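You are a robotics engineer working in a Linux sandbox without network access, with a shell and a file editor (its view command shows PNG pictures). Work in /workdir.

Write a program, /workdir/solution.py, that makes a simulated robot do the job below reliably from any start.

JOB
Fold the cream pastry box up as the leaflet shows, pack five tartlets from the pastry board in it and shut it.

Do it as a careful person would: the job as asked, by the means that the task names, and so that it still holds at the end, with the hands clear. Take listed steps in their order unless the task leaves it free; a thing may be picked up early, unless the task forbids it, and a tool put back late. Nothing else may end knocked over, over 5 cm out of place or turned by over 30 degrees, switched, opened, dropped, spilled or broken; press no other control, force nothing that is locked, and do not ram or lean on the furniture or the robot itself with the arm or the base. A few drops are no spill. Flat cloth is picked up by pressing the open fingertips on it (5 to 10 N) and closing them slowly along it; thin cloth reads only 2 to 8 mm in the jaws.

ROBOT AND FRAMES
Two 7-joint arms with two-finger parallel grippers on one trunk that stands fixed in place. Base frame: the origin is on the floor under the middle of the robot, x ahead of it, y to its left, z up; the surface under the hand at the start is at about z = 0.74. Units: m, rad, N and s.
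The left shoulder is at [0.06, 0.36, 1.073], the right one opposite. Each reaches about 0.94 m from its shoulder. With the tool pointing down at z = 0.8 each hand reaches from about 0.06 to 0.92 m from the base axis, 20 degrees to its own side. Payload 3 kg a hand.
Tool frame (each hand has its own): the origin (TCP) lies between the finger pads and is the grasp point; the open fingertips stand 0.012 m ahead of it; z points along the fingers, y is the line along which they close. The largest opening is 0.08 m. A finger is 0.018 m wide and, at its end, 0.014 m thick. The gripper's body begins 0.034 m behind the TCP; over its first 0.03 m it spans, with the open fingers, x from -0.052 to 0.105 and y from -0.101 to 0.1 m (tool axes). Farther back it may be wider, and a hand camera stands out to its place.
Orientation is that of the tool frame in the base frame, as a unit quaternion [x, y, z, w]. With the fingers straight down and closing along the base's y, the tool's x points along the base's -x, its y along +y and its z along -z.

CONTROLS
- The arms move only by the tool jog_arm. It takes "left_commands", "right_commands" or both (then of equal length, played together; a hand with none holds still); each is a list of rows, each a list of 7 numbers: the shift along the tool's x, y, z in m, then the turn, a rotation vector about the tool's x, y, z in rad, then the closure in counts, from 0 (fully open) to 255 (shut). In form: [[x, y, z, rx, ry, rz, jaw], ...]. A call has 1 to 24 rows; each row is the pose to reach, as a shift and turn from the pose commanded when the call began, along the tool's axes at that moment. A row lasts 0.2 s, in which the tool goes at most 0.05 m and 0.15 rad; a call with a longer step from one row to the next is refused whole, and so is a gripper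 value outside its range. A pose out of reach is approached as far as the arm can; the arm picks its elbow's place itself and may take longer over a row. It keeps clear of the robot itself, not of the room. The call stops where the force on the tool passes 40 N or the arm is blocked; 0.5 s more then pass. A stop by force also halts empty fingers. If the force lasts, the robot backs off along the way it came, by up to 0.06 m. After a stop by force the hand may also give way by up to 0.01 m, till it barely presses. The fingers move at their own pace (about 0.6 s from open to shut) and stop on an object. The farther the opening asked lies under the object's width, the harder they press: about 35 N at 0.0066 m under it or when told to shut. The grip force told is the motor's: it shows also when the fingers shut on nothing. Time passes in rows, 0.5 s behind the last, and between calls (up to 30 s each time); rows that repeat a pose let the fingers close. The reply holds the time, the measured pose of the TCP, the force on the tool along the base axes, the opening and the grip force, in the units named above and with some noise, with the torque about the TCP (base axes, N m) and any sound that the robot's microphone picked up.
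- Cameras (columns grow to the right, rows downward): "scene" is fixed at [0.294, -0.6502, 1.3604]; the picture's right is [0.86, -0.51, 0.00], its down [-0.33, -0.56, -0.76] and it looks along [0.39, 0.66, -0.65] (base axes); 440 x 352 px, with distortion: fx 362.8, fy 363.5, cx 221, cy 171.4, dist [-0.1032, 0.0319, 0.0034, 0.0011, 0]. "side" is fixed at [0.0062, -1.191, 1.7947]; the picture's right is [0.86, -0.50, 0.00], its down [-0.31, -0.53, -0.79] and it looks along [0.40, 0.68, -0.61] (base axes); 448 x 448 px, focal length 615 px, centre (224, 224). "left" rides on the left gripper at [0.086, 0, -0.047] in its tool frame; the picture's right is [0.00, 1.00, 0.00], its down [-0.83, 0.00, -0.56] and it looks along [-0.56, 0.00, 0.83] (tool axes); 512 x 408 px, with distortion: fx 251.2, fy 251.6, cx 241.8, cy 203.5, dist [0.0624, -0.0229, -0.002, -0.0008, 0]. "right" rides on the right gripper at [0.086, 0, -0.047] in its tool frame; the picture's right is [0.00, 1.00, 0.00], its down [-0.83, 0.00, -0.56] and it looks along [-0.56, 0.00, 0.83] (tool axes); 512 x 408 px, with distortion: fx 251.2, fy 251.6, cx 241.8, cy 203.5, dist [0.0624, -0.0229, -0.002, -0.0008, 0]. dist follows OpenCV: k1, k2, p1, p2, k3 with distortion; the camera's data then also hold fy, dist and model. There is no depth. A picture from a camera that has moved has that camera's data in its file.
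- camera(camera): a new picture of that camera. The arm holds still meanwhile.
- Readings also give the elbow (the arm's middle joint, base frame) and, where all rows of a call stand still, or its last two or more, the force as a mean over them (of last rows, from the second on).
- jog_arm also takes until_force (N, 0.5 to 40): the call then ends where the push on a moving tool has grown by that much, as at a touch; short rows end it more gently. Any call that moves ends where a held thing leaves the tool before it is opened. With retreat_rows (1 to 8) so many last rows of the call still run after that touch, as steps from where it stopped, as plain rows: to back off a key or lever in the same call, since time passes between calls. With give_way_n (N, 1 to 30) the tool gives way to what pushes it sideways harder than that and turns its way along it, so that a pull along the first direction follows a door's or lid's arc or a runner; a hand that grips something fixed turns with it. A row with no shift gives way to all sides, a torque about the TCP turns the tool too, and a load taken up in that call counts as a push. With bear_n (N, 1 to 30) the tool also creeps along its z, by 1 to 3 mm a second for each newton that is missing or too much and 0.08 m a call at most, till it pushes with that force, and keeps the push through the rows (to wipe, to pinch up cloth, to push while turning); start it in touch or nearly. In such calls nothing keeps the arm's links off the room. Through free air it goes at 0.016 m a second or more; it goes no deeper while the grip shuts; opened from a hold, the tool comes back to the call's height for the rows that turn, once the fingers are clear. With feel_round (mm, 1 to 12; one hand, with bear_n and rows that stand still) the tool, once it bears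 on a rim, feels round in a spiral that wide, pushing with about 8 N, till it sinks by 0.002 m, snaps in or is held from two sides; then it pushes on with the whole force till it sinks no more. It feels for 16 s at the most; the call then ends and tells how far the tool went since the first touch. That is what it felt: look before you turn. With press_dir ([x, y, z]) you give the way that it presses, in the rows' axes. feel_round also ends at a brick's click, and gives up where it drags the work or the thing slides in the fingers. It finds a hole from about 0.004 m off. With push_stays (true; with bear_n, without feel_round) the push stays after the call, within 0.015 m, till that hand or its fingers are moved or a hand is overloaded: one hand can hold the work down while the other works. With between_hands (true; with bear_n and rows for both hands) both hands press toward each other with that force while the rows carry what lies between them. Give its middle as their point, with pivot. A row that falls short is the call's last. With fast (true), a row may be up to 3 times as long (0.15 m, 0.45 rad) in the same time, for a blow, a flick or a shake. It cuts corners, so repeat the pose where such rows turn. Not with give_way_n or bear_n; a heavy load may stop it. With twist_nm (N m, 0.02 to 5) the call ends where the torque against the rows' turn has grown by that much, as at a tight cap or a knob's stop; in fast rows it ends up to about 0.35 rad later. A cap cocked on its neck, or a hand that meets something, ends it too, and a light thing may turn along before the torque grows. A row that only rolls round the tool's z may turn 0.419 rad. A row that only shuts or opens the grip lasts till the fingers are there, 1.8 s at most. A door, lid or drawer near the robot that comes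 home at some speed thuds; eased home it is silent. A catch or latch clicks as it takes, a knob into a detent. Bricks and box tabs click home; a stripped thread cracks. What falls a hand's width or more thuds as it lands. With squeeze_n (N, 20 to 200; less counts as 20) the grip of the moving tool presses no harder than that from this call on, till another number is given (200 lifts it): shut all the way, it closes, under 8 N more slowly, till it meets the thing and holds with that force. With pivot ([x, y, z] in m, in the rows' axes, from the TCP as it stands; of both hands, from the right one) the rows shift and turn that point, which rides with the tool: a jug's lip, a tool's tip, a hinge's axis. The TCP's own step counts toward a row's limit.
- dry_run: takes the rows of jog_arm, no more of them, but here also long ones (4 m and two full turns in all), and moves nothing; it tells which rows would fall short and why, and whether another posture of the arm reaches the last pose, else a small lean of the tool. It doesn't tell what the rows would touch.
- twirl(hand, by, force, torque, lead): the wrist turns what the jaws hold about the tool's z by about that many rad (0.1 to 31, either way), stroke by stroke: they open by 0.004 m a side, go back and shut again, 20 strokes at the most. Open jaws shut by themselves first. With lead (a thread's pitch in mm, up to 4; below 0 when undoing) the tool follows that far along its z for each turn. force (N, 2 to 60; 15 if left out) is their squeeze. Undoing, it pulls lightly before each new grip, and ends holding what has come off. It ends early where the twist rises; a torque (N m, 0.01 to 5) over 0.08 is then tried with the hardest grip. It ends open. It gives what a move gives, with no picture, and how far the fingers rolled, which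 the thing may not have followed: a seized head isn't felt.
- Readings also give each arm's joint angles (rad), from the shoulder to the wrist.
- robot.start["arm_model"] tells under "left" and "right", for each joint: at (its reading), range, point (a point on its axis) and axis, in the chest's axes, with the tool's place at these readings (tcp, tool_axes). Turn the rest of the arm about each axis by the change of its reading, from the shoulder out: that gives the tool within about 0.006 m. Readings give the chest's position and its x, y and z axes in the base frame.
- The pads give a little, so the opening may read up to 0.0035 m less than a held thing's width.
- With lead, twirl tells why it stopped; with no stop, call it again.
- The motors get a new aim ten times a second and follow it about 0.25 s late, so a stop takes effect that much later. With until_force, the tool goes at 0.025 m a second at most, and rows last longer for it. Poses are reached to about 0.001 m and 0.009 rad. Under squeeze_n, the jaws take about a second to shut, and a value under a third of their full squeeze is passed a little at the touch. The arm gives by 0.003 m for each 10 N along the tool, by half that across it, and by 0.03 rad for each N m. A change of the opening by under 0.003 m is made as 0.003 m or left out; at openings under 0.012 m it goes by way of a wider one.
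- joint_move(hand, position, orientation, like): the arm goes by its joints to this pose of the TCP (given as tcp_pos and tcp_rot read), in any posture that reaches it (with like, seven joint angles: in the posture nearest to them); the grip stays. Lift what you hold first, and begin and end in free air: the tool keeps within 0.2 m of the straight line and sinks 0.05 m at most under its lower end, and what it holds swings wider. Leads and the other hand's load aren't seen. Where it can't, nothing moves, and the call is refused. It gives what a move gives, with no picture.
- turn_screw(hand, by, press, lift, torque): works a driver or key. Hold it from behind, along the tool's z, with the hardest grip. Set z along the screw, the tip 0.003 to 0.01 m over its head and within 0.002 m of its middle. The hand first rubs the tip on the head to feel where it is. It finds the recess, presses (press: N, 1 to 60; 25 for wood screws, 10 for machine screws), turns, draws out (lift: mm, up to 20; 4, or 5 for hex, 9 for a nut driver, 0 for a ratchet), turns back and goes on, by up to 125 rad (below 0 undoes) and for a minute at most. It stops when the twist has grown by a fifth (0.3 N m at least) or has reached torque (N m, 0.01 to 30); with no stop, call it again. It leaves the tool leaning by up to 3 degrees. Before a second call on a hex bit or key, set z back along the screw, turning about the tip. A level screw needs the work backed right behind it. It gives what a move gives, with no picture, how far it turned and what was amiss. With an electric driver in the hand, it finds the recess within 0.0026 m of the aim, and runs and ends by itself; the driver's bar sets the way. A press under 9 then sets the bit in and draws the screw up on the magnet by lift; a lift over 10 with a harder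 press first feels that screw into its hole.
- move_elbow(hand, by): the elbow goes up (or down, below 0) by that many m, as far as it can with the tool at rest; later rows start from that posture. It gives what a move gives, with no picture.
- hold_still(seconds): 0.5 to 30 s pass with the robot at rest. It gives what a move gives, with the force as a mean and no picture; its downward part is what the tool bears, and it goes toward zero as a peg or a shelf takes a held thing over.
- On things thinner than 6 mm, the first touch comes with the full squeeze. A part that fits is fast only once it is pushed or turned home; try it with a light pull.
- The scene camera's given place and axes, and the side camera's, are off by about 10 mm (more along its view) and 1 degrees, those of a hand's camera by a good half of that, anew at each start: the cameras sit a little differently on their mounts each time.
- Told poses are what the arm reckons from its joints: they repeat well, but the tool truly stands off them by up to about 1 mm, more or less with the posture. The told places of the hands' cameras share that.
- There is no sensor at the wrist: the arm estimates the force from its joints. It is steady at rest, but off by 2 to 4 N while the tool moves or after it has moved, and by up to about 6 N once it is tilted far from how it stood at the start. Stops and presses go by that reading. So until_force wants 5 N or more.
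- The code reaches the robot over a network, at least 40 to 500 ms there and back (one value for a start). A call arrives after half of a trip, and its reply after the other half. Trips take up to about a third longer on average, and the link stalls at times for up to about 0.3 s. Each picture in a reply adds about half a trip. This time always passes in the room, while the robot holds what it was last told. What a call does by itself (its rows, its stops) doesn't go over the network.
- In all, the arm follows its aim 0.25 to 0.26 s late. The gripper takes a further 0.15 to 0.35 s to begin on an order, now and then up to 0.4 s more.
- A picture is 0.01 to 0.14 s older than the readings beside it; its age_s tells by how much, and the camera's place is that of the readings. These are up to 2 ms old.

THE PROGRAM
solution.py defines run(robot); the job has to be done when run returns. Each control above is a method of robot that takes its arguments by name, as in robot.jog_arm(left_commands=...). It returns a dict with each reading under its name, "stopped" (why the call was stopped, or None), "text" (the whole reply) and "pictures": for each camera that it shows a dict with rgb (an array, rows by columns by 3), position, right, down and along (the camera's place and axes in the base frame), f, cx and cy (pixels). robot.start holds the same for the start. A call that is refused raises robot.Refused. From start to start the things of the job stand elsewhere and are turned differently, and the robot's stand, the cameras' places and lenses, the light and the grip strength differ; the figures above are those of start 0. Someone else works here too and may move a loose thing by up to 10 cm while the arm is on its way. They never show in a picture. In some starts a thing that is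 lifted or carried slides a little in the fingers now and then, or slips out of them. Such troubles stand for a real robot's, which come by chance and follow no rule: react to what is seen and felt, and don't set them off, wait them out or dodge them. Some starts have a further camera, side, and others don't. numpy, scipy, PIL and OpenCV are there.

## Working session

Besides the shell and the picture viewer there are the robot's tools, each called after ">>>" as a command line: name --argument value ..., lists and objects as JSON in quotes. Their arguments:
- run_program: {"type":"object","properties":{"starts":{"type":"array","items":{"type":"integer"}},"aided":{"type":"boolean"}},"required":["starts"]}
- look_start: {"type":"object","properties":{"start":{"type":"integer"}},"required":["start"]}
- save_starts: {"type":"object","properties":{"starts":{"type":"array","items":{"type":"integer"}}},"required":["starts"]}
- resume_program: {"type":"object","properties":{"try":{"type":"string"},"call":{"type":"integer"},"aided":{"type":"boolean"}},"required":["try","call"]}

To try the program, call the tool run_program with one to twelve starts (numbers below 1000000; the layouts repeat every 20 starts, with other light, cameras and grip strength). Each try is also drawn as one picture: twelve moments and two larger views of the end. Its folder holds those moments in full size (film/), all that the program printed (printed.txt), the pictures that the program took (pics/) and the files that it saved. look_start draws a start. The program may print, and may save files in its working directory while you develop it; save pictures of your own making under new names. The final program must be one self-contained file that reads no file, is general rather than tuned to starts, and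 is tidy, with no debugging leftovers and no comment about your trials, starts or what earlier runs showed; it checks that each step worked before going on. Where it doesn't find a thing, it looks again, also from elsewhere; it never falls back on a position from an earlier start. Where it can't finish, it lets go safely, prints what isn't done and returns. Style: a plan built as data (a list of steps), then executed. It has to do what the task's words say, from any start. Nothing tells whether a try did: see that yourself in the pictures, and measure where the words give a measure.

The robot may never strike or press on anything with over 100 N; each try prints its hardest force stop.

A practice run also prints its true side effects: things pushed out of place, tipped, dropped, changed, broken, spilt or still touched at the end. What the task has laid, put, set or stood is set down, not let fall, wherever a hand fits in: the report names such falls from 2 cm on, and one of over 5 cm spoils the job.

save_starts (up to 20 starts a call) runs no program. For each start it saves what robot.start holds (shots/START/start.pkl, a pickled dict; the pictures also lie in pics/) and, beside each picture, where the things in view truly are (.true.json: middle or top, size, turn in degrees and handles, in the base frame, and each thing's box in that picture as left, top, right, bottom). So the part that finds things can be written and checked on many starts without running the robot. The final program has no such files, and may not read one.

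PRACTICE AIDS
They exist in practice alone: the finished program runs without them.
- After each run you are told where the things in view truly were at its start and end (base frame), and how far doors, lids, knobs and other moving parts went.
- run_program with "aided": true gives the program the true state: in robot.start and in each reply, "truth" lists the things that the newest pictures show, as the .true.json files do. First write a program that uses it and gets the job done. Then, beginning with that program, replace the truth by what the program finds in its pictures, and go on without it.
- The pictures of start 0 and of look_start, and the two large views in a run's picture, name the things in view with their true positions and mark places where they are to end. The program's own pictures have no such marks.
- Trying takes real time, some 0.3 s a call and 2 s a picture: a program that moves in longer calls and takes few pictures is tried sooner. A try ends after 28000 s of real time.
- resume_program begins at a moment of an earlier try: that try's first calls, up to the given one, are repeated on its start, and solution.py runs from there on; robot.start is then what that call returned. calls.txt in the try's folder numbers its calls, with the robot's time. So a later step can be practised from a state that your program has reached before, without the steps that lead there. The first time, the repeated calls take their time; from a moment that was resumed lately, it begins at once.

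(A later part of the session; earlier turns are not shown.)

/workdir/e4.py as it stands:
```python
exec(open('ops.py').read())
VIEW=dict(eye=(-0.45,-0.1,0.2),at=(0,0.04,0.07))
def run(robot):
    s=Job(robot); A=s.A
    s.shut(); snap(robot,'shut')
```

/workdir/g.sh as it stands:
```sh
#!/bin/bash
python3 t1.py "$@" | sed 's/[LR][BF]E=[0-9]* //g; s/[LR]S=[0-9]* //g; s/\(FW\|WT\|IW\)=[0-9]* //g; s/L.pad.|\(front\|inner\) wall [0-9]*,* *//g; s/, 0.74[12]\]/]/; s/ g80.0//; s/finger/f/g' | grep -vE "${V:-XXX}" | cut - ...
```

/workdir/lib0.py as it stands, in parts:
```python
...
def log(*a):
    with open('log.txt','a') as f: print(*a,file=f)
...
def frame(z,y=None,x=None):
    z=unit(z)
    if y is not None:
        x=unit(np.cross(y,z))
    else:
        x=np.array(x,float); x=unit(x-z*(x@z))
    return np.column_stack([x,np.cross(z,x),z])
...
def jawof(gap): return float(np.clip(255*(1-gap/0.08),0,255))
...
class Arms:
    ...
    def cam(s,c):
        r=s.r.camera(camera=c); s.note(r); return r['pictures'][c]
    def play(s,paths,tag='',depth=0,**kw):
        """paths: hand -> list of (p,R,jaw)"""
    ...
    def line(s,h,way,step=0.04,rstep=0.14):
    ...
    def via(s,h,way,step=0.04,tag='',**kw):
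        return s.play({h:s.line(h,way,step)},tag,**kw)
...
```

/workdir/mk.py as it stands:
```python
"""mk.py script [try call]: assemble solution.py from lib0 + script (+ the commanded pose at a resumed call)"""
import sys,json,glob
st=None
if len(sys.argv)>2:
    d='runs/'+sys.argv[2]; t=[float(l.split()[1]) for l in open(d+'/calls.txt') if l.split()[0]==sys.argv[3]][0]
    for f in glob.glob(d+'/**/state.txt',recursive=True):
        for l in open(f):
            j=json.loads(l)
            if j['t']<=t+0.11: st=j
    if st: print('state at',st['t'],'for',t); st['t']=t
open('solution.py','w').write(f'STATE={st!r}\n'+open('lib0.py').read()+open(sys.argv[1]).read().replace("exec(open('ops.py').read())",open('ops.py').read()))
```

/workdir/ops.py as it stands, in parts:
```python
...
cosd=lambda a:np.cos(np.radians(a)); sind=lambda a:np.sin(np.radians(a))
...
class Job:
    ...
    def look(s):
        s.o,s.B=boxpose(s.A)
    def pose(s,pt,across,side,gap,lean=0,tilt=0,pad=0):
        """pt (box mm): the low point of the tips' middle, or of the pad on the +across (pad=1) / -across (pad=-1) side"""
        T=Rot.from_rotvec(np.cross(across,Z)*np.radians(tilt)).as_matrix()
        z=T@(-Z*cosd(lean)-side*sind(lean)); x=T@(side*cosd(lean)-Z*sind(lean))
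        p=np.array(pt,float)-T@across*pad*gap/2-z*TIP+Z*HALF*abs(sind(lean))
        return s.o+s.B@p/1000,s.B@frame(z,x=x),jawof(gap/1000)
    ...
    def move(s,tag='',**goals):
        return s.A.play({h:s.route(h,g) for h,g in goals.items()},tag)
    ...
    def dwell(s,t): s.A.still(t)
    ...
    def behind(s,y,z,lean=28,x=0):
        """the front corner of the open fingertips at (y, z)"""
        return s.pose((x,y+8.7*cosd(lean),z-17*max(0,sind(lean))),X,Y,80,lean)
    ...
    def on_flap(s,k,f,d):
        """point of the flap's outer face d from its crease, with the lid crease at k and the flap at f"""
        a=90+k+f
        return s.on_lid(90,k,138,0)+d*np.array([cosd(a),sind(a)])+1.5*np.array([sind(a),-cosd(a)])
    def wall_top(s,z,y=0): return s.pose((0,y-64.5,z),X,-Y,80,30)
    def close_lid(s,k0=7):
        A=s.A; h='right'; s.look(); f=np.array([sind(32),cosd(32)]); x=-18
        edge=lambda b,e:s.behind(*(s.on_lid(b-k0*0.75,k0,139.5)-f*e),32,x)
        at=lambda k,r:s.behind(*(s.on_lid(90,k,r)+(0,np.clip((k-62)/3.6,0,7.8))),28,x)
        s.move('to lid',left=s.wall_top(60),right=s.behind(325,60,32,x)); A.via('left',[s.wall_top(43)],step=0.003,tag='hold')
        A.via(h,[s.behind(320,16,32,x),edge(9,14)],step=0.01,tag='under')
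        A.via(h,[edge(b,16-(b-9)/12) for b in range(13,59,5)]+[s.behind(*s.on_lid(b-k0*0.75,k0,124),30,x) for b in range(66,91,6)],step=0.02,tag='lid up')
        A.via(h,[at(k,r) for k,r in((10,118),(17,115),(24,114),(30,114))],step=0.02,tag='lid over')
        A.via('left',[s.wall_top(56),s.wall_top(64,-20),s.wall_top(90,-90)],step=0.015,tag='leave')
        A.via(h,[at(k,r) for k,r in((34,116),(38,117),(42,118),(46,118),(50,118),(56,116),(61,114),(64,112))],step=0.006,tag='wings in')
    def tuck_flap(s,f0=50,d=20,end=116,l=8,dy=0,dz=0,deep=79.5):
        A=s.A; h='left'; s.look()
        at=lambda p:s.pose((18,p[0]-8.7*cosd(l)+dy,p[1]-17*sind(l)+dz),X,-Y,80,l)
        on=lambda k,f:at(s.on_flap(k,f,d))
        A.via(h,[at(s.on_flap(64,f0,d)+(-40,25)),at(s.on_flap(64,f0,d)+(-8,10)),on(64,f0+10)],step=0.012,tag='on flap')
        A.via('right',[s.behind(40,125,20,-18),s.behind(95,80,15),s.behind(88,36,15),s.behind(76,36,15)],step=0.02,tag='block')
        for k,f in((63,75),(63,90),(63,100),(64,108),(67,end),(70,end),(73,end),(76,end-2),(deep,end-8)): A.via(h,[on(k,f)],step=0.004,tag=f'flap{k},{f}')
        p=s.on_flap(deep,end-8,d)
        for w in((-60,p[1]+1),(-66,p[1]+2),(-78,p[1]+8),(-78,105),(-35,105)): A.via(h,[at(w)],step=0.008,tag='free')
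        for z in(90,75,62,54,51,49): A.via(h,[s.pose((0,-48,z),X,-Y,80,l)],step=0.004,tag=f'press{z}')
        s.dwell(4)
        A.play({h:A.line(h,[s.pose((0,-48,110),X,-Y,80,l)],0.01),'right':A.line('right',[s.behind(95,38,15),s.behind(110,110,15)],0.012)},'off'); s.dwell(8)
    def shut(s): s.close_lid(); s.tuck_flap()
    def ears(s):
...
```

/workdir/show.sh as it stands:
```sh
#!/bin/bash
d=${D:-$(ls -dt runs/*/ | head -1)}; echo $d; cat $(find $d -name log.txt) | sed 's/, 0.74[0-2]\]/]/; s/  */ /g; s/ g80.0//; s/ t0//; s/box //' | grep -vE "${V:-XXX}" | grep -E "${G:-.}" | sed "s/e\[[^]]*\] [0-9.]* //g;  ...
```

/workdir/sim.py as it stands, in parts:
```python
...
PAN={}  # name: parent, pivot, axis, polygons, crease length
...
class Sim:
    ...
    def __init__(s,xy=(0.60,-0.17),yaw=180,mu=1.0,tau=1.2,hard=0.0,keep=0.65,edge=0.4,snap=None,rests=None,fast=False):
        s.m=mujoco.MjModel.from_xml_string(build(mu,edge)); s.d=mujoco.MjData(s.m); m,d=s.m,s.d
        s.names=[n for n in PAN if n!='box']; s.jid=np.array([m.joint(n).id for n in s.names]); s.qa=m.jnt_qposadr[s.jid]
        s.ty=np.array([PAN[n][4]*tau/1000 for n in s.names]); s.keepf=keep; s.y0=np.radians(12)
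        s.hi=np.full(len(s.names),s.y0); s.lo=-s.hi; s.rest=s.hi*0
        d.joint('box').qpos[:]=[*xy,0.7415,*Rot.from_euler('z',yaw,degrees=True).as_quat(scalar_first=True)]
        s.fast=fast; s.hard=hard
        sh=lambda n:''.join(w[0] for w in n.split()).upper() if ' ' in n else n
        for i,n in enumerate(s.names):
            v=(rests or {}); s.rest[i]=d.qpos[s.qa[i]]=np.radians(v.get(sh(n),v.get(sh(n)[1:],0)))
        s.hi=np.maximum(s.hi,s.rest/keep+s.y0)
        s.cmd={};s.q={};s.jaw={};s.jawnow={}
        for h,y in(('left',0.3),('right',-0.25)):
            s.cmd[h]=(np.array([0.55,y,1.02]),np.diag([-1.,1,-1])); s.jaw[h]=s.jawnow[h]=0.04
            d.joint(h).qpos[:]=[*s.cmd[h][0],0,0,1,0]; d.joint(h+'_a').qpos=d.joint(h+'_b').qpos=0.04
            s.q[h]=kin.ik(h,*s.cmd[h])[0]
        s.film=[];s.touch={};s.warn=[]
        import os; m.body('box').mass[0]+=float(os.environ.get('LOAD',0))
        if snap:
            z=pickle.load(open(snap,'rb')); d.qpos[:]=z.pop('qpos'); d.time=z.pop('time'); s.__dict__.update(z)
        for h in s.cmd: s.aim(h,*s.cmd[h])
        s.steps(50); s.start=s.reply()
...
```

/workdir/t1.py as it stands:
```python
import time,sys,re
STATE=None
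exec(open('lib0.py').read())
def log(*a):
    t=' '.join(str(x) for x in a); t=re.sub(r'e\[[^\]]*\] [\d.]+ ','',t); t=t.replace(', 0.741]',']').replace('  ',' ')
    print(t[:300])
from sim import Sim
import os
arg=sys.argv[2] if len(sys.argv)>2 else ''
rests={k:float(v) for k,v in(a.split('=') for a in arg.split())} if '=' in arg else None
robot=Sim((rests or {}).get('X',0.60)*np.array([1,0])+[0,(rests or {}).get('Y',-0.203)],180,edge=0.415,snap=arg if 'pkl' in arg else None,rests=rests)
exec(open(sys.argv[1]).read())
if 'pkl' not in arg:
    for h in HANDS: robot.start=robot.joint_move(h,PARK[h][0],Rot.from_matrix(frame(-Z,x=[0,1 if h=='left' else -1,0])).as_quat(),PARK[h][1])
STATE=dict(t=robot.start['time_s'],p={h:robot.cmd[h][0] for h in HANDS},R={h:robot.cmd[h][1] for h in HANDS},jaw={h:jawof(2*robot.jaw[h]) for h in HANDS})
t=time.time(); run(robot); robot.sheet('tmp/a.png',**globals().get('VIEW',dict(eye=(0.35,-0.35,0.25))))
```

```bash
cd /workdir && python3 - <<'E'
t=open('ops.py').read()
t=t.replace("def wall_top(s,z,y=0): return s.pose((0,y-64.5,z),X,-Y,80,30)","def wall_top(s,z,y=0,l=48): return s.pose((0,y-70.5+8.7*cosd(l),z),X,-Y,80,l)")
t=t.replace("""        A.via(h,[at(k,r) for k,r in((10,118),(17,115),(24,114),(30,114))],step=0.02,tag='lid over')
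        A.via('left',[s.wall_top(56),s.wall_top(64,-20),s.wall_top(90,-90)],step=0.015,tag='leave')
        A.via(h,[at(k,r) for k,r in((34,116),(38,117),(42,118),(46,118),(50,118),(56,116),(61,114),(64,112))],step=0.006,tag='wings in')""",
"""        A.via(h,[at(k,r) for k,r in((10,118),(17,115),(24,114),(30,114),(34,116),(38,117),(42,118))],step=0.012,tag='lid over')
        A.via('left',[s.wall_top(54),s.wall_top(58,-20),s.wall_top(75,-80)],step=0.012,tag='leave')
        A.via(h,[at(k,r) for k,r in((46,118),(50,118),(56,116),(61,114),(64,112))],step=0.006,tag='wings in')""")
t=t.replace("A.via('left',[s.wall_top(43)],step=0.003,tag='hold')","A.via('left',[s.wall_top(44)],step=0.003,tag='hold')")
t+='''
    def tartlets(s):
        T=[np.array(t['centre']) for t in s.A.r.camera(camera='left')['truth']+s.A.r.camera(camera='side')['truth'] if t['name']=='tartlet']
        return sorted([t for t in T if t[2]>0.757],key=lambda t:np.linalg.norm(t[:2]-(0.06,0.36)))
    def pack(s):
        A=s.A; h='left'; s.look(); Rv=frame(-Z,x=[0,1,0])
        s.move(left=(np.array([0.60,0.18,0.93]),Rv,0),right=s.behind(340,110,20))
        for x,y in((41,37),(-41,37),(41,-33),(-41,-33),(0,2)):
            t=s.tartlets()[0]; v=np.array([*(t[:2]-(0.06,0.36)),0]); n=np.linalg.norm(v); v/=n; lean=np.clip((n-0.78)/0.003,0,30)
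            R=frame(-Z*cosd(lean)+v*sind(lean),x=v) if lean else Rv
            p=np.array([*t[:2],0.752+0.017+0.005*sind(lean)]); j=lambda g:jawof(g/1000)
            s.move('to tartlet',left=(p+Z*0.03,R,j(66))); A.via(h,[(p,R,j(66))],step=0.015,tag='down')
            A.play({h:[(p,R,j(g)) for g in(54,49,45,45,45)]},'grip'); log('grip force',A.last['left_gripper_force'])
            q,Q,_=s.pose((x,y,3+5+1+25*sind(lean)),X,-Y,45) if x else s.pose((x,y,9+25*sind(lean)),Y,X,45)
            s.move('to box',left=(q+Z*0.05,Q,j(45))); A.via(h,[(q+Z*0.01,),(q+Z*0.003,),(q,)],step=0.012,tag='lower')
            A.via(h,[(q,Q,j(52))]*4+[(q+Z*0.02,),(q+Z*0.11,)],step=0.025,tag='let go')
            s.look()
        log([t['centre'] for t in s.A.r.camera(camera='left')['truth'] if t['name']=='tartlet'])
'''
open('ops.py','w').write(t)
E
for L in 0 0.1; do LOAD=$L ./g.sh e4.py tmp/wings.pkl | head -12 | cut -c1-220;  done; cat > e6.py <<'E'
exec(open('ops.py').read())
def run(robot):
    s=Job(robot); A=s.A
    s.pack(); s.shut(); A.cam('side'); A.cam('scene')
E
python3 mk.py e6.py 048_start0 167
```

```text
state restored
[214.4] to lid l: F[-0. -0. 0.] r: F[ 0. -0. -0.] g80.0 | box [0.589, -0.096] -179.5 t0 BW=8 LLW=92 lid=6 LF=45 RLW=92 {}
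[216.1] hold l: F[ 0. -0.3 17.2] | box [0.589, -0.096] -179.5 t0 BW=8 LLW=92 lid=6 LF=45 RLW=92 {L.pada|wall top 9, L.padb|wall top 9}
[219.0] under r: F[-0. -2.7 1.1] | box [0.589, -0.096] -179.5 t0 BW=2 LLW=92 lid=10 LF=63 RLW=92 {L.pada|wall top 9, L.padb|wall top 9, R.body|lid flap 3}
[222.7] lid up r: F[ 0. -0.9 0.4] | box [0.589, -0.096] -179.5 t1 BW=70 LLW=92 lid=26 LF=45 RLW=92 {L.pada|wall top 9, L.padb|wall top 9, R.body|lid flap 3, R.fa|lid 0, R.fb|lid 0, R.pada|lid 1, R.padb|lid 1}
[225.2] lid over r: F[ 0. -1.2 1.3] | box [0.589, -0.096] -179.4 t0 BW=90 LLW=92 lid=41 LF=45 RLW=92 {L.pada|wall top 9, L.padb|wall top 9, R.pada|lid 1, R.padb|lid 1}
[227.5] leave l: F[ 0. -0. -0.] | box [0.589, -0.094] -179.4 t0 BW=90 LLW=92 lid=41 LF=45 RLW=92 {L.pada|wall top 2, L.padb|wall top 2, R.pada|lid 1, R.padb|lid 1}
[230.0] wings in r: F[-0.  1.  2.9] | box [0.589, -0.094] -179.4 t0 BW=83 LLW=92 lid=71 LF=45 RLW=92 {R.pada|lid 1, R.padb|lid 1, R.fa|lid 2, R.fb|lid 1}
[232.7] on flap l: F[-0.  1.1 0.5] | box [0.589, -0.095] -179.4 t0 BW=83 LLW=92 lid=71 LF=49 RLW=92 CLEAR 7 block block CLEAR 4 block block {R.fa|lid 1, R.fb|lid 1, L.pada|lid flap 1, L.padb|lid flap 1}
[235.6] block r: F[ 0.1 -2.9 0.2] | box [0.589, -0.093] -179.4 t0 BW=85 LLW=92 lid=68 LF=57 RLW=92 {L.pada|lid flap 2, L.padb|lid flap 1, R.pada|back wall 2, R.padb|back wall 1}
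[236.5] flap63,75 l: F[-0.1 3.4 2.5] | box [0.589, -0.093] -179.4 t0 BW=84 LLW=92 lid=68 LF=65 RLW=92 {R.pada|back wall 3, R.padb|back wall 2, L.pada|lid flap 2, L.padb|lid flap 2}
[237.4] flap63,90 l: F[-0.2 5.2 3.2] | box [0.589, -0.093] -179.4 t0 BW=83 LLW=92 lid=69 LF=74 RLW=92 {R.pada|back wall 3, R.padb|back wall 3, L.pada|lid flap 3, L.padb|lid flap 3}
state restored
[214.4] to lid l: F[-0. -0. 0.] r: F[ 0. -0. -0.] g80.0 | box [0.589, -0.096] -179.5 t0 BW=8 LLW=92 lid=6 LF=45 RLW=92 {}
[216.1] hold l: F[ 0. -0.3 17.2] | box [0.589, -0.096] -179.5 t0 BW=8 LLW=92 lid=6 LF=45 RLW=92 {L.pada|wall top 9, L.padb|wall top 9}
[219.0] under r: F[-0. -2.7 1.1] | box [0.589, -0.096] -179.5 t0 BW=2 LLW=92 lid=10 LF=63 RLW=92 {L.pada|wall top 9, L.padb|wall top 9, R.body|lid flap 3}
[222.7] lid up r: F[ 0. -1.  0.1] | box [0.589, -0.096] -179.5 t0 BW=70 LLW=92 lid=26 LF=45 RLW=92 {L.pada|wall top 9, L.padb|wall top 9, R.body|lid flap 3, R.fa|lid 0, R.fb|lid 0, R.pada|lid 1, R.padb|lid 1}
[225.2] lid over r: F[ 0. -1.5 1. ] | box [0.589, -0.096] -179.4 t0 BW=90 LLW=92 lid=41 LF=45 RLW=92 {L.pada|wall top 9, L.padb|wall top 9, R.pada|lid 1, R.padb|lid 1}
[227.5] leave l: F[ 0. -0. -0.] | box [0.589, -0.095] -179.4 t0 BW=90 LLW=92 lid=41 LF=45 RLW=92 {L.pada|wall top 2, L.padb|wall top 2, R.pada|lid 1, R.padb|lid 1}
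[230.0] wings in r: F[-0.  0.9 2.8] | box [0.589, -0.095] -179.4 t0 BW=83 LLW=92 lid=71 LF=45 RLW=92 {R.pada|lid 1, R.padb|lid 1, R.fa|lid 1, R.fb|lid 1}
[232.7] on flap l: F[-0.  1.1 0.5] | box [0.589, -0.095] -179.4 t0 BW=83 LLW=92 lid=71 LF=49 RLW=92 CLEAR 7 block block CLEAR 3 block block {R.fa|lid 1, R.fb|lid 1, L.pada|lid flap 1, L.padb|lid flap 1}
[235.6] block r: F[ 0.1 -3.2 0.4] | box [0.589, -0.095] -179.4 t0 BW=86 LLW=92 lid=67 LF=57 RLW=92 {L.pada|lid flap 2, L.padb|lid flap 1, R.pada|back wall 2, R.padb|back wall 2}
[236.5] flap63,75 l: F[-0.1 3.4 2.5] | box [0.589, -0.095] -179.4 t0 BW=85 LLW=92 lid=68 LF=64 RLW=92 {R.pada|back wall 3, R.padb|back wall 2, L.pada|lid flap 2, L.padb|lid flap 2}
[237.4] flap63,90 l: F[-0.2 5.1 3.1] | box [0.589, -0.095] -179.4 t0 BW=83 LLW=92 lid=69 LF=73 RLW=92 {R.pada|back wall 4, R.padb|back wall 3, L.pada|lid flap 3, L.padb|lid flap 3}
state at 413.5 for 413.5
```

>>> resume_program --try "048_start0" --call 167 --aided true

```text
start 0: the program ran to its end; ended at 539 s after 73 calls; force stops 1, the hardest at 44 N; side effects: tart box back is still touched; tart box flap is still touched; picture: runs/050_start0/film.png
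truly, at the start (base frame, m): cream pastry box middle [0.665, -0.058, 0.741], turned 169.0 degrees; tartlet middle [0.637, 0.191, 0.761], turned -83.0 degrees; cream pastry box inside top [0.665, -0.059, 0.743], turned 169.0 degrees; tartlet middle [0.717, 0.164, 0.761], turned -58.0 degrees; tartlet middle [0.557, 0.217, 0.761], turned -108.0 degrees; tartlet middle [0.702, 0.253, 0.761], turned -8.0 degrees; tartlet middle [0.622, 0.28, 0.761], turned -33.0 degrees; cream pastry box back wall middle [0.646, -0.154, 0.741], turned to -0.0 degrees (shut 90.0, open 0.0); cream pastry box right back ear middle [0.528, -0.131, 0.741], turned to 0.0 degrees (shut 90.0, open 0.0); cream pastry box right lid wing middle [0.52, -0.228, 0.741], turned to 0.0 degrees (shut 90.0, open 0.0); cream pastry box lid middle [0.629, -0.246, 0.741], turned to 0.0 degrees (shut 90.0, open 0.0); cream pastry box right side middle [0.546, -0.035, 0.741], turned to 0.0 degrees (shut 90.0, open 0.0); cream pastry box lid flap middle [0.612, -0.333, 0.741], turned to 0.0 degrees (shut 90.0, open 0.0); cream pastry box left back ear middle [0.765, -0.176, 0.741], turned to 0.0 degrees (shut 90.0, open 0.0); cream pastry box left lid wing middle [0.736, -0.269, 0.741], turned to 0.0 degrees (shut 90.0, open 0.0); cream pastry box left side middle [0.783, -0.081, 0.741], turned to 0.0 degrees (shut 90.0, open 0.0)
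truly, at the end (base frame, m): cream pastry box middle [0.593, -0.081, 0.741], turned -179.0 degrees; tartlet middle [0.553, -0.12, 0.752], turned -107.0 degrees; cream pastry box inside top [0.593, -0.082, 0.743], turned -179.0 degrees; tartlet middle [0.635, -0.118, 0.752], turned -33.0 degrees; tartlet middle [0.551, -0.05, 0.752], turned -82.0 degrees; tartlet middle [0.634, -0.049, 0.752], turned -56.0 degrees; tartlet middle [0.593, -0.084, 0.752], turned 82.0 degrees; cream pastry box back wall middle [0.595, -0.163, 0.764], turned to 69.3 degrees (shut 90.0, open 0.0); cream pastry box lid flap middle [0.593, -0.07, 0.885], turned to 83.0 degrees (shut 90.0, open 0.0); cream pastry box wall top middle [0.591, -0.01, 0.79], turned to 86.9 degrees (shut 90.0, open 0.0); cream pastry box right back ear middle [0.525, -0.153, 0.766], turned to 89.9 degrees (shut 90.0, open 0.0); cream pastry box lid middle [0.594, -0.129, 0.841], turned to 58.6 degrees (shut 90.0, open 0.0); cream pastry box left back ear middle [0.664, -0.15, 0.765], turned to 90.3 degrees (shut 90.0, open 0.0); cream pastry box inner wall middle [0.592, -0.014, 0.766], turned to 92.2 degrees (shut 90.0, open 0.0); cream pastry box front wall middle [0.591, -0.006, 0.766], turned to 89.4 degrees (shut 90.0, open 0.0); cream pastry box right front ear middle [0.524, -0.011, 0.766], turned to 89.6 degrees (shut 90.0, open 0.0)
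truly, parts that move: cream pastry box back wall turns from 90 (shut) to 0 (open) degrees: -0 at the start, -0 to 90.5 on the way, 69.3 at the end; cream pastry box right back ear turns from 90 (shut) to 0 (open) degrees: 0 at the start, 0 to 90.7 on the way, 89.9 at the end; cream pastry box right lid wing turns from 90 (shut) to 0 (open) degrees: 0 at the start, 0 to 152.7 on the way, 88.7 at the end; cream pastry box lid turns from 90 (shut) to 0 (open) degrees: 0 at the start, 0 to 89.5 on the way, 58.6 at the end; cream pastry box right side turns from 90 (shut) to 0 (open) degrees: 0 at the start, 0 to 89.7 on the way, 89.7 at the end; cream pastry box lid flap turns from 90 (shut) to 0 (open) degrees: 0 at the start, 0 to 93.9 on the way, 83 at the end; cream pastry box left back ear turns from 90 (shut) to 0 (open) degrees: 0 at the start, 0 to 90.8 on the way, 90.3 at the end; cream pastry box left lid wing turns from 90 (shut) to 0 (open) degrees: 0 at the start, 0 to 152.7 on the way, 89.7 at the end
```

```bash
cd /workdir && sed -i 's/s\/\\(${H:-XXX}\\)=/s\/\\b\\(${H:-XXX}\\)=/; s/| sed "s\/e/| sed -E "s\/ (${H:-XXX})=[-0-9]*\/\/g" | sed "s\/e/' show.sh && cat show.sh && H="[LR]S|[LR][BF]E|FW|IW|WT" W=200 ./show.sh
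```

```text
#!/bin/bash
d=${D:-$(ls -dt runs/*/ | head -1)}; echo $d; cat $(find $d -name log.txt) | sed 's/, 0.74[0-2]\]/]/; s/  */ /g; s/ g80.0//; s/ t0//; s/box //' | grep -vE "${V:-XXX}" | grep -E "${G:-.}" | sed -E "s/ (${H:-XXX})=[-0-9]*//g" | sed "s/e\[[^]]*\] [0-9.]* //g; s/\b\(${H:-XXX}\)=[-0-9]* *//g" | cut -c1-${W:-260}
runs/050_start0/
state restored
[417.1] l: F[-1.1 -1.7 0.8] g79.5 r: F[-0.7 2.2 2.4] | [0.59, -0.096] -179.0 BW=6 LLW=90 lid=6 LF=52 RLW=90
[419.1] to tartlet l: F[-0.8 0.2 0.2] g65.5 | [0.59, -0.096] -179.0 LLW=90 lid=6 LF=52 RLW=90
[420.4] down l: F[-1.2 1.3 0.5] g65.5 | [0.59, -0.096] -179.0 LLW=90 lid=6 LF=52 RLW=90
[422.2] grip l: F[-0.4 1. 0.9] g43.8 | [0.59, -0.096] -179.0 LLW=90 lid=6 LF=52 RLW=90 stopped in row 5 (left hand): the held thing left the tool
[423.2] grip+ l: F[-0.9 1.3 0.2] g43.8 | [0.59, -0.096] -179.0 LLW=90 lid=6 LF=52 RLW=90
grip force 3.7
[426.5] to l: F[-2.5 2.2 2.1] g43.8 | box [0.59, -0.096] -179.0 BW=6 LF=52
[428.3] lower l: F[-0.4 1.3 -2.1] g43.5 | [0.59, -0.096] -179.0 BW=6 LF=52
[431.2] let go l: F[-1.3 0.9 -0.4] g51.6 | [0.59, -0.096] -179.0 BW=6 LF=52
[434.7] to tartlet l: F[-2.1 1.6 1.2] g65.5 | [0.59, -0.096] -179.0 BW=6 LLW=90 lid=6 LF=52 RLW=90
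[435.9] down l: F[-0.1 0.1 -0.2] g65.5 | [0.59, -0.096] -179.0 BW=6 LLW=90 lid=6 LF=52 RLW=90
[437.7] grip l: F[ 0.1 0.3 -0.1] g43.8 | [0.59, -0.096] -179.0 BW=6 LLW=90 lid=6 LF=52 RLW=90 stopped in row 5 (left hand): the held thing left the tool
[438.7] grip+ l: F[0.2 0.3 0.1] g43.8 | [0.59, -0.096] -179.0 BW=6 LLW=90 lid=6 LF=52 RLW=90
grip force 2.5
[442.4] to l: F[-0.1 0.4 0.1] g43.8 | box [0.59, -0.096] -179.0 BW=6 LLW=90 LF=52
[444.2] lower l: F[0.8 1.3 1.7] g43.8 | [0.59, -0.096] -179.0 BW=6 lid=6 LF=52
[447.0] let go l: F[ 0.6 -0.9 -0.2] g51.9 | [0.59, -0.096] -179.0 BW=6 LLW=90 LF=52
[450.1] to tartlet l: F[-1.4 0.2 1.8] g65.8 | [0.59, -0.096] -179.0 BW=6 LLW=90 lid=6 LF=52 RLW=90
[451.3] down l: F[0.3 0.6 1.6] g65.8 | [0.59, -0.096] -179.0 BW=6 LLW=90 lid=6 LF=52 RLW=90
[452.8] grip l: F[0.9 0.6 2.1] g43.8 | [0.59, -0.096] -179.0 BW=6 LLW=90 lid=6 LF=52 RLW=90 stopped in row 5 (left hand): the held thing left the tool
[453.8] grip+ l: F[0.4 0.5 0.9] g43.5 | [0.59, -0.096] -179.0 BW=6 LLW=90 lid=6 LF=52 RLW=90
grip force 3.1
[456.6] to l: F[-0.6 -0.2 -0.7] g43.5 | box [0.59, -0.096] -179.0 BW=6 LF=52
[458.5] lower l: F[ 0.3 1.4 -0.8] g43.5 | [0.59, -0.096] -179.0 BW=6 LF=52
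[461.3] let go l: F[-2. -0.2 0.3] g51.6 | [0.59, -0.096] -179.0 BW=6 LF=52
[464.1] to tartlet l: F[0.1 1.3 1.6] g65.5 | [0.59, -0.096] -179.0 LLW=90 lid=6 LF=52 RLW=90
[465.4] down l: F[ 0.8 -0.5 -1.4] g65.5 | [0.59, -0.096] -179.0 LLW=90 lid=6 LF=52 RLW=90
[467.1] grip l: F[ 1.5 1.1 -1.3] g38.9 | [0.59, -0.096] -179.0 LLW=90 lid=6 LF=52 RLW=90 stopped in row 5 (left hand): the held thing left the tool
[469.2] grip+ l: F[ 1.8 0.9 -1. ] g39.7 | [0.59, -0.096] -179.0 LLW=90 lid=6 LF=52 RLW=90
grip force 2.3
[472.0] to l: F[-0.6 1.2 -0.9] g45.2 | box [0.59, -0.096] -179.0 BW=6 LF=52
[473.9] lower l: F[-1.4 1.2 0.7] g45.2 | [0.59, -0.096] -179.0 BW=6 LF=52
[476.7] let go l: F[-0.2 0.4 -2.1] g52.2 | [0.59, -0.096] -179.0 BW=6 LF=52
[479.7] to tartlet l: F[-1.1 1. -1.1] g66.4 | [0.59, -0.096] -179.0 BW=6 LLW=90 lid=6 LF=52 RLW=90
[481.0] down l: F[0. 0.6 0.5] g66.4 | [0.59, -0.096] -179.0 BW=6 LLW=90 lid=6 LF=52 RLW=90
[482.8] grip l: F[0. 0.2 0.7] g43.8 | [0.59, -0.096] -179.0 BW=6 LLW=90 lid=6 LF=52 RLW=90 stopped in row 5 (left hand): the held thing left the tool
[483.8] grip+ l: F[ 1.2 0.7 -2.1] g43.5 | [0.59, -0.096] -179.0 BW=6 LLW=90 lid=6 LF=52 RLW=90
grip force 3.4
[487.9] to l: F[-0.7 1.9 -0.5] g43.5 | box [0.59, -0.096] -179.0 LF=52
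[489.7] lower l: F[ 0.6 0.8 -1.6] g43.5 | [0.59, -0.096] -179.0 BW=6
[492.5] let go l: F[-0.1 1.5 2.9] g51.6 | [0.59, -0.096] -179.0 LF=52
[[0.55, -0.134, 0.752], [0.632, -0.132, 0.752], [0.549, -0.064, 0.752], [0.631, -0.063, 0.752], [0.59, -0.098, 0.752]]
[496.4] to lid l: F[-0.9 0.8 1.2] g79.5 r: F[-2. 1.4 1.2] | [0.59, -0.096] -179.0 lid=6 LF=52
[498.2] hold l: F[-4.3 1.3 17.9] g79.5 | [0.59, -0.096] -179.0 lid=6 LF=52
[501.2] under r: F[-0.7 1.8 -0.5] | [0.59, -0.096] -179.0 LLW=90 lid=7 LF=53
[505.1] lid up r: F[-0.1 0.7 0.2] | [0.59, -0.096] -179.0 LLW=90 lid=25 LF=53
[507.7] lid over r: F[ 0.1 -0.3 0. ] | [0.59, -0.096] -179.0 LLW=90 lid=42 LF=53 RLW=90
[510.1] leave l: F[-3.1 -0.1 2.2] g79.5 | [0.59, -0.096] -179.0 LLW=90 lid=42 LF=53 RLW=90
[512.8] wings in r: F[-0.5 1.6 2.7] | [0.59, -0.095] -179.0 LLW=90 lid=63 LF=53 RLW=90
[515.6] on flap l: F[0.6 3.5 0.4] g79.5 | [0.59, -0.095] -179.0 LLW=90 lid=64 LF=57
[518.7] block r: F[-0.7 -0.8 0.5] | [0.59, -0.094] -179.0 BW=89 lid=64 LF=61
[519.7] flap63,75 l: F[-1.3 4. 1. ] g79.5 | [0.59, -0.094] -179.0 BW=88 lid=64 LF=74
[520.7] flap63,90 l: F[-1.7 3.5 2.5] g79.5 | [0.59, -0.094] -179.0 BW=88 lid=69 LF=74
[521.6] flap63,100 l: F[-1. 6.9 1.2] g79.5 | [0.59, -0.094] -179.0 BW=85 lid=72 LF=76
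[522.4] flap64,108 l: F[-1.4 7.3 3.3] g79.5 | [0.591, -0.094] -179.0 BW=85 lid=76 LF=70
[523.4] flap67,116 l: F[ 0.4 10.9 4.4] g79.5 | [0.591, -0.095] -179.0 BW=86 lid=79 LF=68
[524.5] flap70,116 l: F[-0.3 8.4 4.3] g79.5 | [0.591, -0.095] -179.0 BW=86 lid=82 LF=53
[525.5] flap73,116 l: F[-0.3 8.2 1.3] g79.5 | [0.591, -0.095] -179.0 BW=87 lid=85 LF=53
[526.5] flap76,114 l: F[0.2 6.2 2.5] g79.5 | [0.591, -0.095] -179.0 BW=87 lid=87 LF=43
[527.8] flap79.5,108 l: F[1.4 5.7 7.1] g79.5 | [0.591, -0.095] -179.0 BW=87 lid=90 LF=25
[528.6] free l: F[1.3 7.2 6.7] g79.5 | [0.591, -0.095] -179.0 BW=87 lid=90 LF=25
[529.4] free l: F[-0.3 -3. 5.3] g79.8 | [0.591, -0.094] -179.0 BW=90 lid=86 LF=29
[530.5] free l: F[-1.1 0.8 0.3] g79.5 | [0.591, -0.094] -179.0 BW=89 lid=82 LF=44
[532.3] free l: F[-0.7 0.3 -2.2] g79.5 | [0.591, -0.091] -179.0 BW=84 lid=68 LF=45
[534.1] free l: F[-0.7 -0.3 0.9] g79.5 | [0.59, -0.082] -179.0 BW=71 lid=53 LF=72 RLW=89
[536.0] press90 l: F[-2.2 1.6 3.4] g79.5 | [0.593, -0.08] -179.0 BW=69 lid=59 LF=80
[537.4] press75 l: F[-8.8 5.3 25.9] g79.5 | [0.593, -0.08] -179.0 BW=69 lid=59 LF=84
[538.8] press62 l: F[0.8 2.9 3.3] g79.5 | [0.593, -0.081] -179.0 BW=69 lid=58 LF=83 stopped in row 4 (left hand): the force on the tool passed its limit at 44 N (the readings are from after the stop)
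```

```bash
cd /workdir && sed -n '/to lid/,$p' runs/050_start0/log.txt | sed 's/| box.*t0//' | sed -E 's/ ([LR]S|[LR][BF]E|FW|IW|WT)=[0-9]*//g; s/g[0-9.]* //' | cut -c1-150; grep "^2[0-9][0-9] 5[01]" runs/050_start0/calls.txt | tr '\n' ';'; grep -h "wing over\|flap over\|push139\|ear press" runs/045_start0/log.txt runs/027_start0/log.txt| cut -c1-90
```

```text
[496.4] to lid l: e[ 0.4 -0.6  0.2] 0.2 F[-0.9  0.8  1.2] r: e[-0.1  1.   2. ] 0.2 F[-2.   1.4  1.2] g80.0   lid=6 LF=52
[498.2] hold l: e[ 0.7 -0.   7.8] 0.4 F[-4.3  1.3 17.9]   lid=6 LF=52
[501.2] under r: e[-0.1  1.2  1.7] 0.2 F[-0.7  1.8 -0.5]   LLW=90 lid=7 LF=53
[505.1] lid up r: e[0.2 0.9 1.4] 0.2 F[-0.1  0.7  0.2]   LLW=90 lid=25 LF=53
[507.7] lid over r: e[-0.3  1.5  0.7] 0.3 F[ 0.1 -0.3  0. ]   LLW=90 lid=42 LF=53 RLW=90
[510.1] leave l: e[-0.2  0.1  0.3] 0.1 F[-3.1 -0.1  2.2]   LLW=90 lid=42 LF=53 RLW=90
[512.8] wings in r: e[0.1 1.2 0.3] 0.3 F[-0.5  1.6  2.7]   LLW=90 lid=63 LF=53 RLW=90
[515.6] on flap l: e[1.2 0.3 1. ] 0.4 F[0.6 3.5 0.4]   LLW=90 lid=64 LF=57
[518.7] block r: e[0.7 0.3 0.5] 0.2 F[-0.7 -0.8  0.5]   BW=89 lid=64 LF=61
[519.7] flap63,75 l: e[0.5 0.5 0.9] 0.4 F[-1.3  4.   1. ]   BW=88 lid=64 LF=74
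[520.7] flap63,90 l: e[0.4 1.1 1. ] 0.2 F[-1.7  3.5  2.5]   BW=88 lid=69 LF=74
[521.6] flap63,100 l: e[0.3 2.1 0.9] 0.2 F[-1.   6.9  1.2]   BW=85 lid=72 LF=76
[522.4] flap64,108 l: e[1.3 2.8 1.2] 0.2 F[-1.4  7.3  3.3]   BW=85 lid=76 LF=70
[523.4] flap67,116 l: e[1.4 4.7 1.2] 0.3 F[ 0.4 10.9  4.4]   BW=86 lid=79 LF=68
[524.5] flap70,116 l: e[1.  2.6 0.7] 0.2 F[-0.3  8.4  4.3]   BW=86 lid=82 LF=53
[525.5] flap73,116 l: e[ 1.1  3.  -0.2] 0.2 F[-0.3  8.2  1.3]   BW=87 lid=85 LF=53
[526.5] flap76,114 l: e[0.9 2.4 1.3] 0.2 F[0.2 6.2 2.5]   BW=87 lid=87 LF=43
[527.8] flap79.5,108 l: e[0.8 0.4 3.9] 0.3 F[1.4 5.7 7.1]   BW=87 lid=90 LF=25
[528.6] free l: e[1.1 1.  2.9] 0.3 F[1.3 7.2 6.7]   BW=87 lid=90 LF=25
[529.4] free l: e[-0.  -0.8  1.7] 0.4 F[-0.3 -3.   5.3]   BW=90 lid=86 LF=29
[530.5] free l: e[ 0.1 -0.1  0.4] 0.2 F[-1.1  0.8  0.3]   BW=89 lid=82 LF=44
[532.3] free l: e[-0.1  0.5  0.4] 0.2 F[-0.7  0.3 -2.2]   BW=84 lid=68 LF=45
[534.1] free l: e[ 0.4 -0.2  0.8] 0.2 F[-0.7 -0.3  0.9]   BW=71 lid=53 LF=72 RLW=89
[536.0] press90 l: e[ 0.3 -0.3  2. ] 0.6 F[-2.2  1.6  3.4]   BW=69 lid=59 LF=80
[537.4] press75 l: e[ 1.3 -1.2 13.3] 2.7 F[-8.8  5.3 25.9]   BW=69 lid=59 LF=84
[538.8] press62 l: e[ 3.4 -1.9 25.8] 4.9 F[0.8 2.9 3.3]   BW=69 lid=58 LF=83 stopped in row 4 (left hand): the force on the tool passed its limit at 4
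217 501.2 s jog_arm;218 505.1 s jog_arm;219 507.7 s jog_arm;220 510.1 s jog_arm;221 512.8 s jog_arm;222 515.6 s jog_arm;223 518.7 s jog_arm;224 519.7 s jog_arm;[140.3] ear press r: e[-0.7 -0.  -0.1] 0.6 F[ 0.  -1.   1.2] g21.2  | box [0.529, -0.203, 
[164.6] ear press r: e[ 0.8 -0.1  0.9] 0.5 F[ 2.1 -2.   2. ] g18.8  | box [0.529, -0.203, 
[192.7] ear press l: e[-0.4 -0.2  0.1] 0.1 F[-2.4  1.3  0.3] g22.0  | box [0.528, -0.203, 
[216.9] ear press l: e[ 0.8 -0.1  0.7] 0.3 F[1.5 0.  0.2] g22.3  | box [0.528, -0.203, 0.7
[360.8] wing over r: e[0.5 0.7 3.7] 0.7 F[-0.3  1.1  5.8] g80.0  | box [0.592, -0.102, 0.7
[384.8] wing over r: e[0.5 0.3 3.2] 0.4 F[ 0.1 -1.9  5.7] g80.0  | box [0.593, -0.102, 0.7
[409.0] flap over r: e[ 0.5 -0.8  4.1] 0.5 F[-1.6 -3.6  5.2] g12.2  | box [0.592, -0.101, 
[101.5] push139 r: e[ 1.2 -0.7  1. ] 0.6 F[3.4 0.9 5.8] g80.0  | box [0.528, -0.203, 0.741
[117.6] push139 r: e[-1.8 -0.1  1.1] 0.2 F[-4.2  0.5  3.7] g80.0  | box [0.529, -0.203, 0.
```

View /workdir/runs/050_start0/film.png

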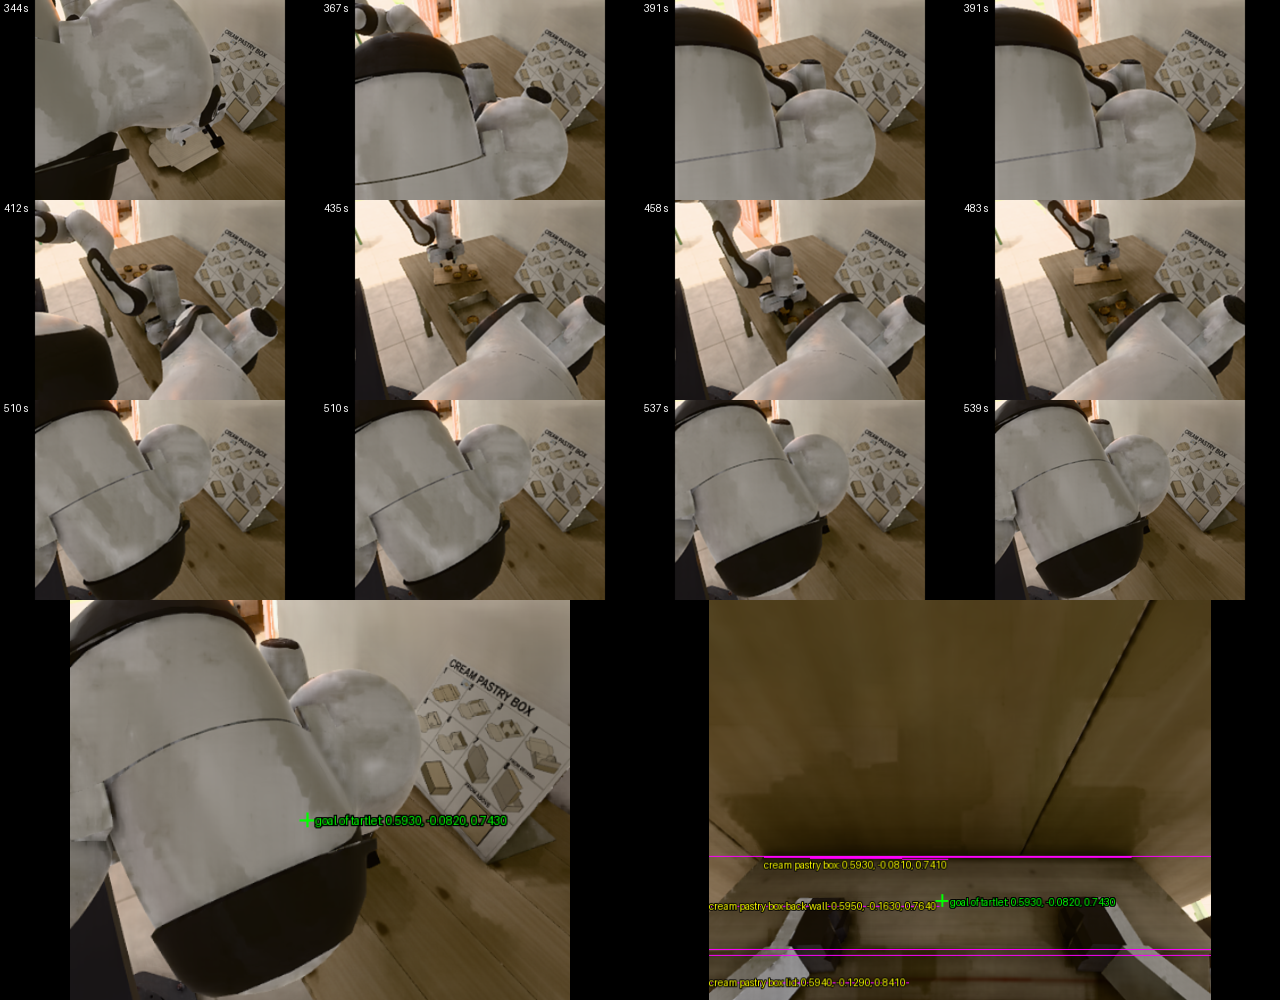

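```bash
cd /workdir
python3 - <<'E'
t=open('ops.py').read()
a=t.index("    def tuck_flap("); b=t.index("    def shut(s)")
t=t[:a]+'''    def tuck_flap(s,f0=52,d=22,end=100,bite=30,dy=0,dz=0,deep=77):
        A=s.A; h='left'; s.look()
        at=lambda p,l:s.pose((18,p[0]-8.7*cosd(l)+dy,p[1]-17*max(0,sind(l))+dz),X,-Y,80,l)
        lean=lambda k,f:np.clip(k+f-90-bite,0,45)
        on=lambda k,f:at(s.on_flap(k,f,d),lean(k,f))
        A.via(h,[at(s.on_flap(63,f0,d)+(-40,25),10),at(s.on_flap(63,f0,d)+(-6,10),0),on(63,f0+8)],step=0.012,tag='on flap')
        A.via('right',[s.behind(40,125,20,-18),s.behind(95,80,15),s.behind(88,36,15),s.behind(76,36,15)],step=0.02,tag='block')
        for k,f in((63,70),(63,80),(63,90),(64,97),(67,end),(70,end),(73,end),(75,end),(deep,end-2)): A.via(h,[on(k,f)],step=0.004,tag=f'flap{k},{f}')
        p=s.on_flap(deep,end-2,d); l=lean(deep,end)
        for w in((-63,p[1]+1),(-68,p[1]+2),(-80,p[1]+10),(-80,105)): A.via(h,[at(w,l)],step=0.008,tag='free')
        for z in(100,75,62,54,51,49): A.via(h,[s.pose((0,-48,z),X,-Y,80,15)],step=0.005,tag=f'press{z}')
        s.dwell(4)
        A.play({h:A.line(h,[s.pose((0,-48,110),X,-Y,80,15)],0.01),'right':A.line('right',[s.behind(95,38,15),s.behind(110,110,15)],0.012)},'off'); s.dwell(8)
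'''+t[b:]
open('ops.py','w').write(t)
t=open('sim.py').read()
t=t.replace("s.ty=np.array([PAN[n][4]*tau/1000 for n in s.names])","s.ty=np.array([PAN[n][4]*tau/1000*{'lid flap':0.35}.get(n,1) for n in s.names])")
open('sim.py','w').write(t)
E
LOAD=0.1 ./g.sh e4.py tmp/wings.pkl | tail -26 | cut -c1-200; cat > e6.py <<'E'
exec(open('ops.py').read())
def run(robot):
    s=Job(robot); A=s.A
    s.tuck_flap(); A.cam('side'); A.cam('scene')
E
python3 mk.py e6.py 050_start0 221
```

```text
[227.5] leave l: F[ 0. -0. -0.] | box [0.589, -0.095] -179.4 t0 BW=90 LLW=92 lid=41 LF=45 RLW=92 {L.pada|wall top 2, L.padb|wall top 2, R.pada|lid 1, R.padb|lid 1}
[230.0] wings in r: F[-0.  0.9 2.8] | box [0.589, -0.095] -179.4 t0 BW=83 LLW=92 lid=71 LF=45 RLW=92 {R.pada|lid 1, R.padb|lid 1, R.fa|lid 1, R.fb|lid 1}
[232.9] on flap l: F[-0.  0.1 0.1] | box [0.589, -0.095] -179.4 t0 BW=83 LLW=92 lid=71 LF=47 RLW=92 CLEAR 3 block block ..3.. CLEAR -1 block block CLEAR -1 block block {R.fa|lid 1, R.fb|lid 1}
[235.8] block r: F[ 0.1 -1.5 0.2] | box [0.589, -0.094] -179.4 t0 BW=87 LLW=92 lid=64 LF=64 RLW=92 {L.pada|lid flap 1, L.padb|lid flap 1, R.pada|back wall 1, R.padb|back wall 1}
[236.7] flap63,70 l: F[-0.  0.7 1.4] | box [0.589, -0.094] -179.4 t0 BW=86 LLW=92 lid=65 LF=71 RLW=92 {R.pada|back wall 1, R.padb|back wall 1, L.pada|lid flap 1, L.padb|lid flap 1}
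[237.6] flap63,80 l: F[-0.  1.2 1.6] | box [0.589, -0.094] -179.4 t0 BW=86 LLW=92 lid=65 LF=77 RLW=92 {R.pada|back wall 1, R.padb|back wall 1, L.pada|lid flap 1, L.padb|lid flap 1}
[238.5] flap63,90 l: F[-0.  1.7 1.8] | box [0.589, -0.094] -179.4 t0 BW=85 LLW=92 lid=65 LF=84 RLW=92 {R.pada|back wall 2, R.padb|back wall 2, L.pada|lid flap 1, L.padb|lid flap 1}
[239.4] flap64,97 l: F[-0.  1.8 1.8] | box [0.589, -0.094] -179.4 t0 BW=85 LLW=92 lid=66 LF=90 RLW=92 {R.pada|back wall 2, R.padb|back wall 2, L.pada|lid flap 1, L.padb|lid flap 1}
[240.5] flap67,100 l: F[-0.  1.9 1.9] | box [0.589, -0.094] -179.4 t0 BW=86 LLW=92 lid=69 LF=92 RLW=92 {R.pada|back wall 2, R.padb|back wall 1, L.pada|lid flap 1, L.padb|lid flap 1}
[241.4] flap70,100 l: F[-0.  1.9 1.8] | box [0.589, -0.094] -179.4 t0 BW=86 LLW=92 lid=71 LF=93 RLW=92 {R.pada|back wall 1, R.padb|back wall 1, L.pada|lid flap 1, L.padb|lid flap 1}
[242.3] flap73,100 l: F[-0.  2.  1.7] | box [0.589, -0.094] -179.4 t0 BW=86 LLW=92 lid=74 LF=93 RLW=92 {R.pada|back wall 1, R.padb|back wall 1, L.pada|lid flap 1, L.padb|lid flap 1}
[243.2] flap75,100 l: F[-0.  2.  1.7] | box [0.589, -0.094] -179.4 t0 BW=86 LLW=92 lid=76 LF=93 RLW=92 {R.pada|back wall 1, R.padb|back wall 1, L.pada|lid flap 1, L.padb|lid flap 1}
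[244.1] flap77,98 l: F[-0.  0.4 10.4] | box [0.589, -0.094] -179.4 t0 BW=86 LLW=92 lid=77 LF=92 RLW=92 {R.pada|back wall 1, R.padb|back wall 1, L.pada|lid flap 1, L.padb|lid flap 1, L.pada|wall top 4,
[244.8] free l: F[-0.  2.4 8. ] | box [0.589, -0.094] -179.4 t0 BW=86 LLW=92 lid=77 LF=92 RLW=92 {L.pada|wall top 4, L.padb|wall top 4, R.pada|back wall 1, R.padb|back wall 1, L.pada|lid flap 1, L.pad
[245.5] free l: F[-0.  1.4 1.5] | box [0.589, -0.094] -179.4 t0 BW=86 LLW=92 lid=77 LF=85 RLW=92 {L.pada|wall top 2, L.padb|wall top 2, R.pada|back wall 1, R.padb|back wall 1, L.pada|lid flap 1, L.pad
[246.4] free l: F[-0. 0. 0.] | box [0.588, -0.05] -179.4 t0 BW=55 LLW=92 lid=46 LF=55 RLW=92 {R.pada|back wall 1, R.padb|back wall 0, L.pada|lid flap 1, L.padb|lid flap 1, R.block|lid 0}
[247.9] free l: F[ 0. 0. -0.] | box [0.588, -0.05] -179.4 t0 BW=55 LLW=92 lid=46 LF=52 RLW=92 {R.block|lid 0}
[250.4] press100 l: F[-0. 0. -0.] | box [0.588, -0.05] -179.4 t0 BW=55 LLW=92 lid=46 LF=52 RLW=92 {R.block|lid 0}
[252.1] press75 l: F[-0. -0. 0.] | box [0.588, -0.05] -179.4 t0 BW=55 LLW=92 lid=46 LF=52 RLW=92 {R.block|lid 0}
[253.2] press62 l: F[-0. -0. 0.] | box [0.588, -0.05] -179.4 t0 BW=55 LLW=92 lid=46 LF=52 RLW=92 {R.block|lid 0}
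[254.1] press54 l: F[-0. -0. 0.] | box [0.588, -0.05] -179.4 t0 BW=55 LLW=92 lid=46 LF=52 RLW=92 {R.block|lid 0}
[254.8] press51 l: F[-0. -0. 0.] | box [0.588, -0.05] -179.4 t0 BW=55 LLW=92 lid=46 LF=52 RLW=92 {R.block|lid 0}
[255.5] press49 l: F[-0. -0. 0.] | box [0.588, -0.05] -179.4 t0 BW=55 LLW=92 lid=46 LF=52 RLW=92 {R.block|lid 0}
[256.1] still L [-0.0, -0.0, 0.0] R [0.0, -0.4, 0.1] box [0.588, -0.05] -179.4 t0 BW=55 LLW=92 lid=46 LF=52 RLW=92 WT=85
[258.4] off l: F[-0. -0. -0.] r: F[-0. 0. -0.] g80.0 | box [0.588, -0.05] -179.4 t0 BW=48 LLW=92 lid=42 LF=52 RLW=92 {R.block|lid 0}
[259.0] still L [-0.0, -0.0, 0.0] R [0.0, 0.0, 0.0] box [0.588, -0.05] -179.4 t0 BW=48 LLW=92 lid=42 LF=52 RLW=92 WT=85
state at 512.8 for 512.8
```

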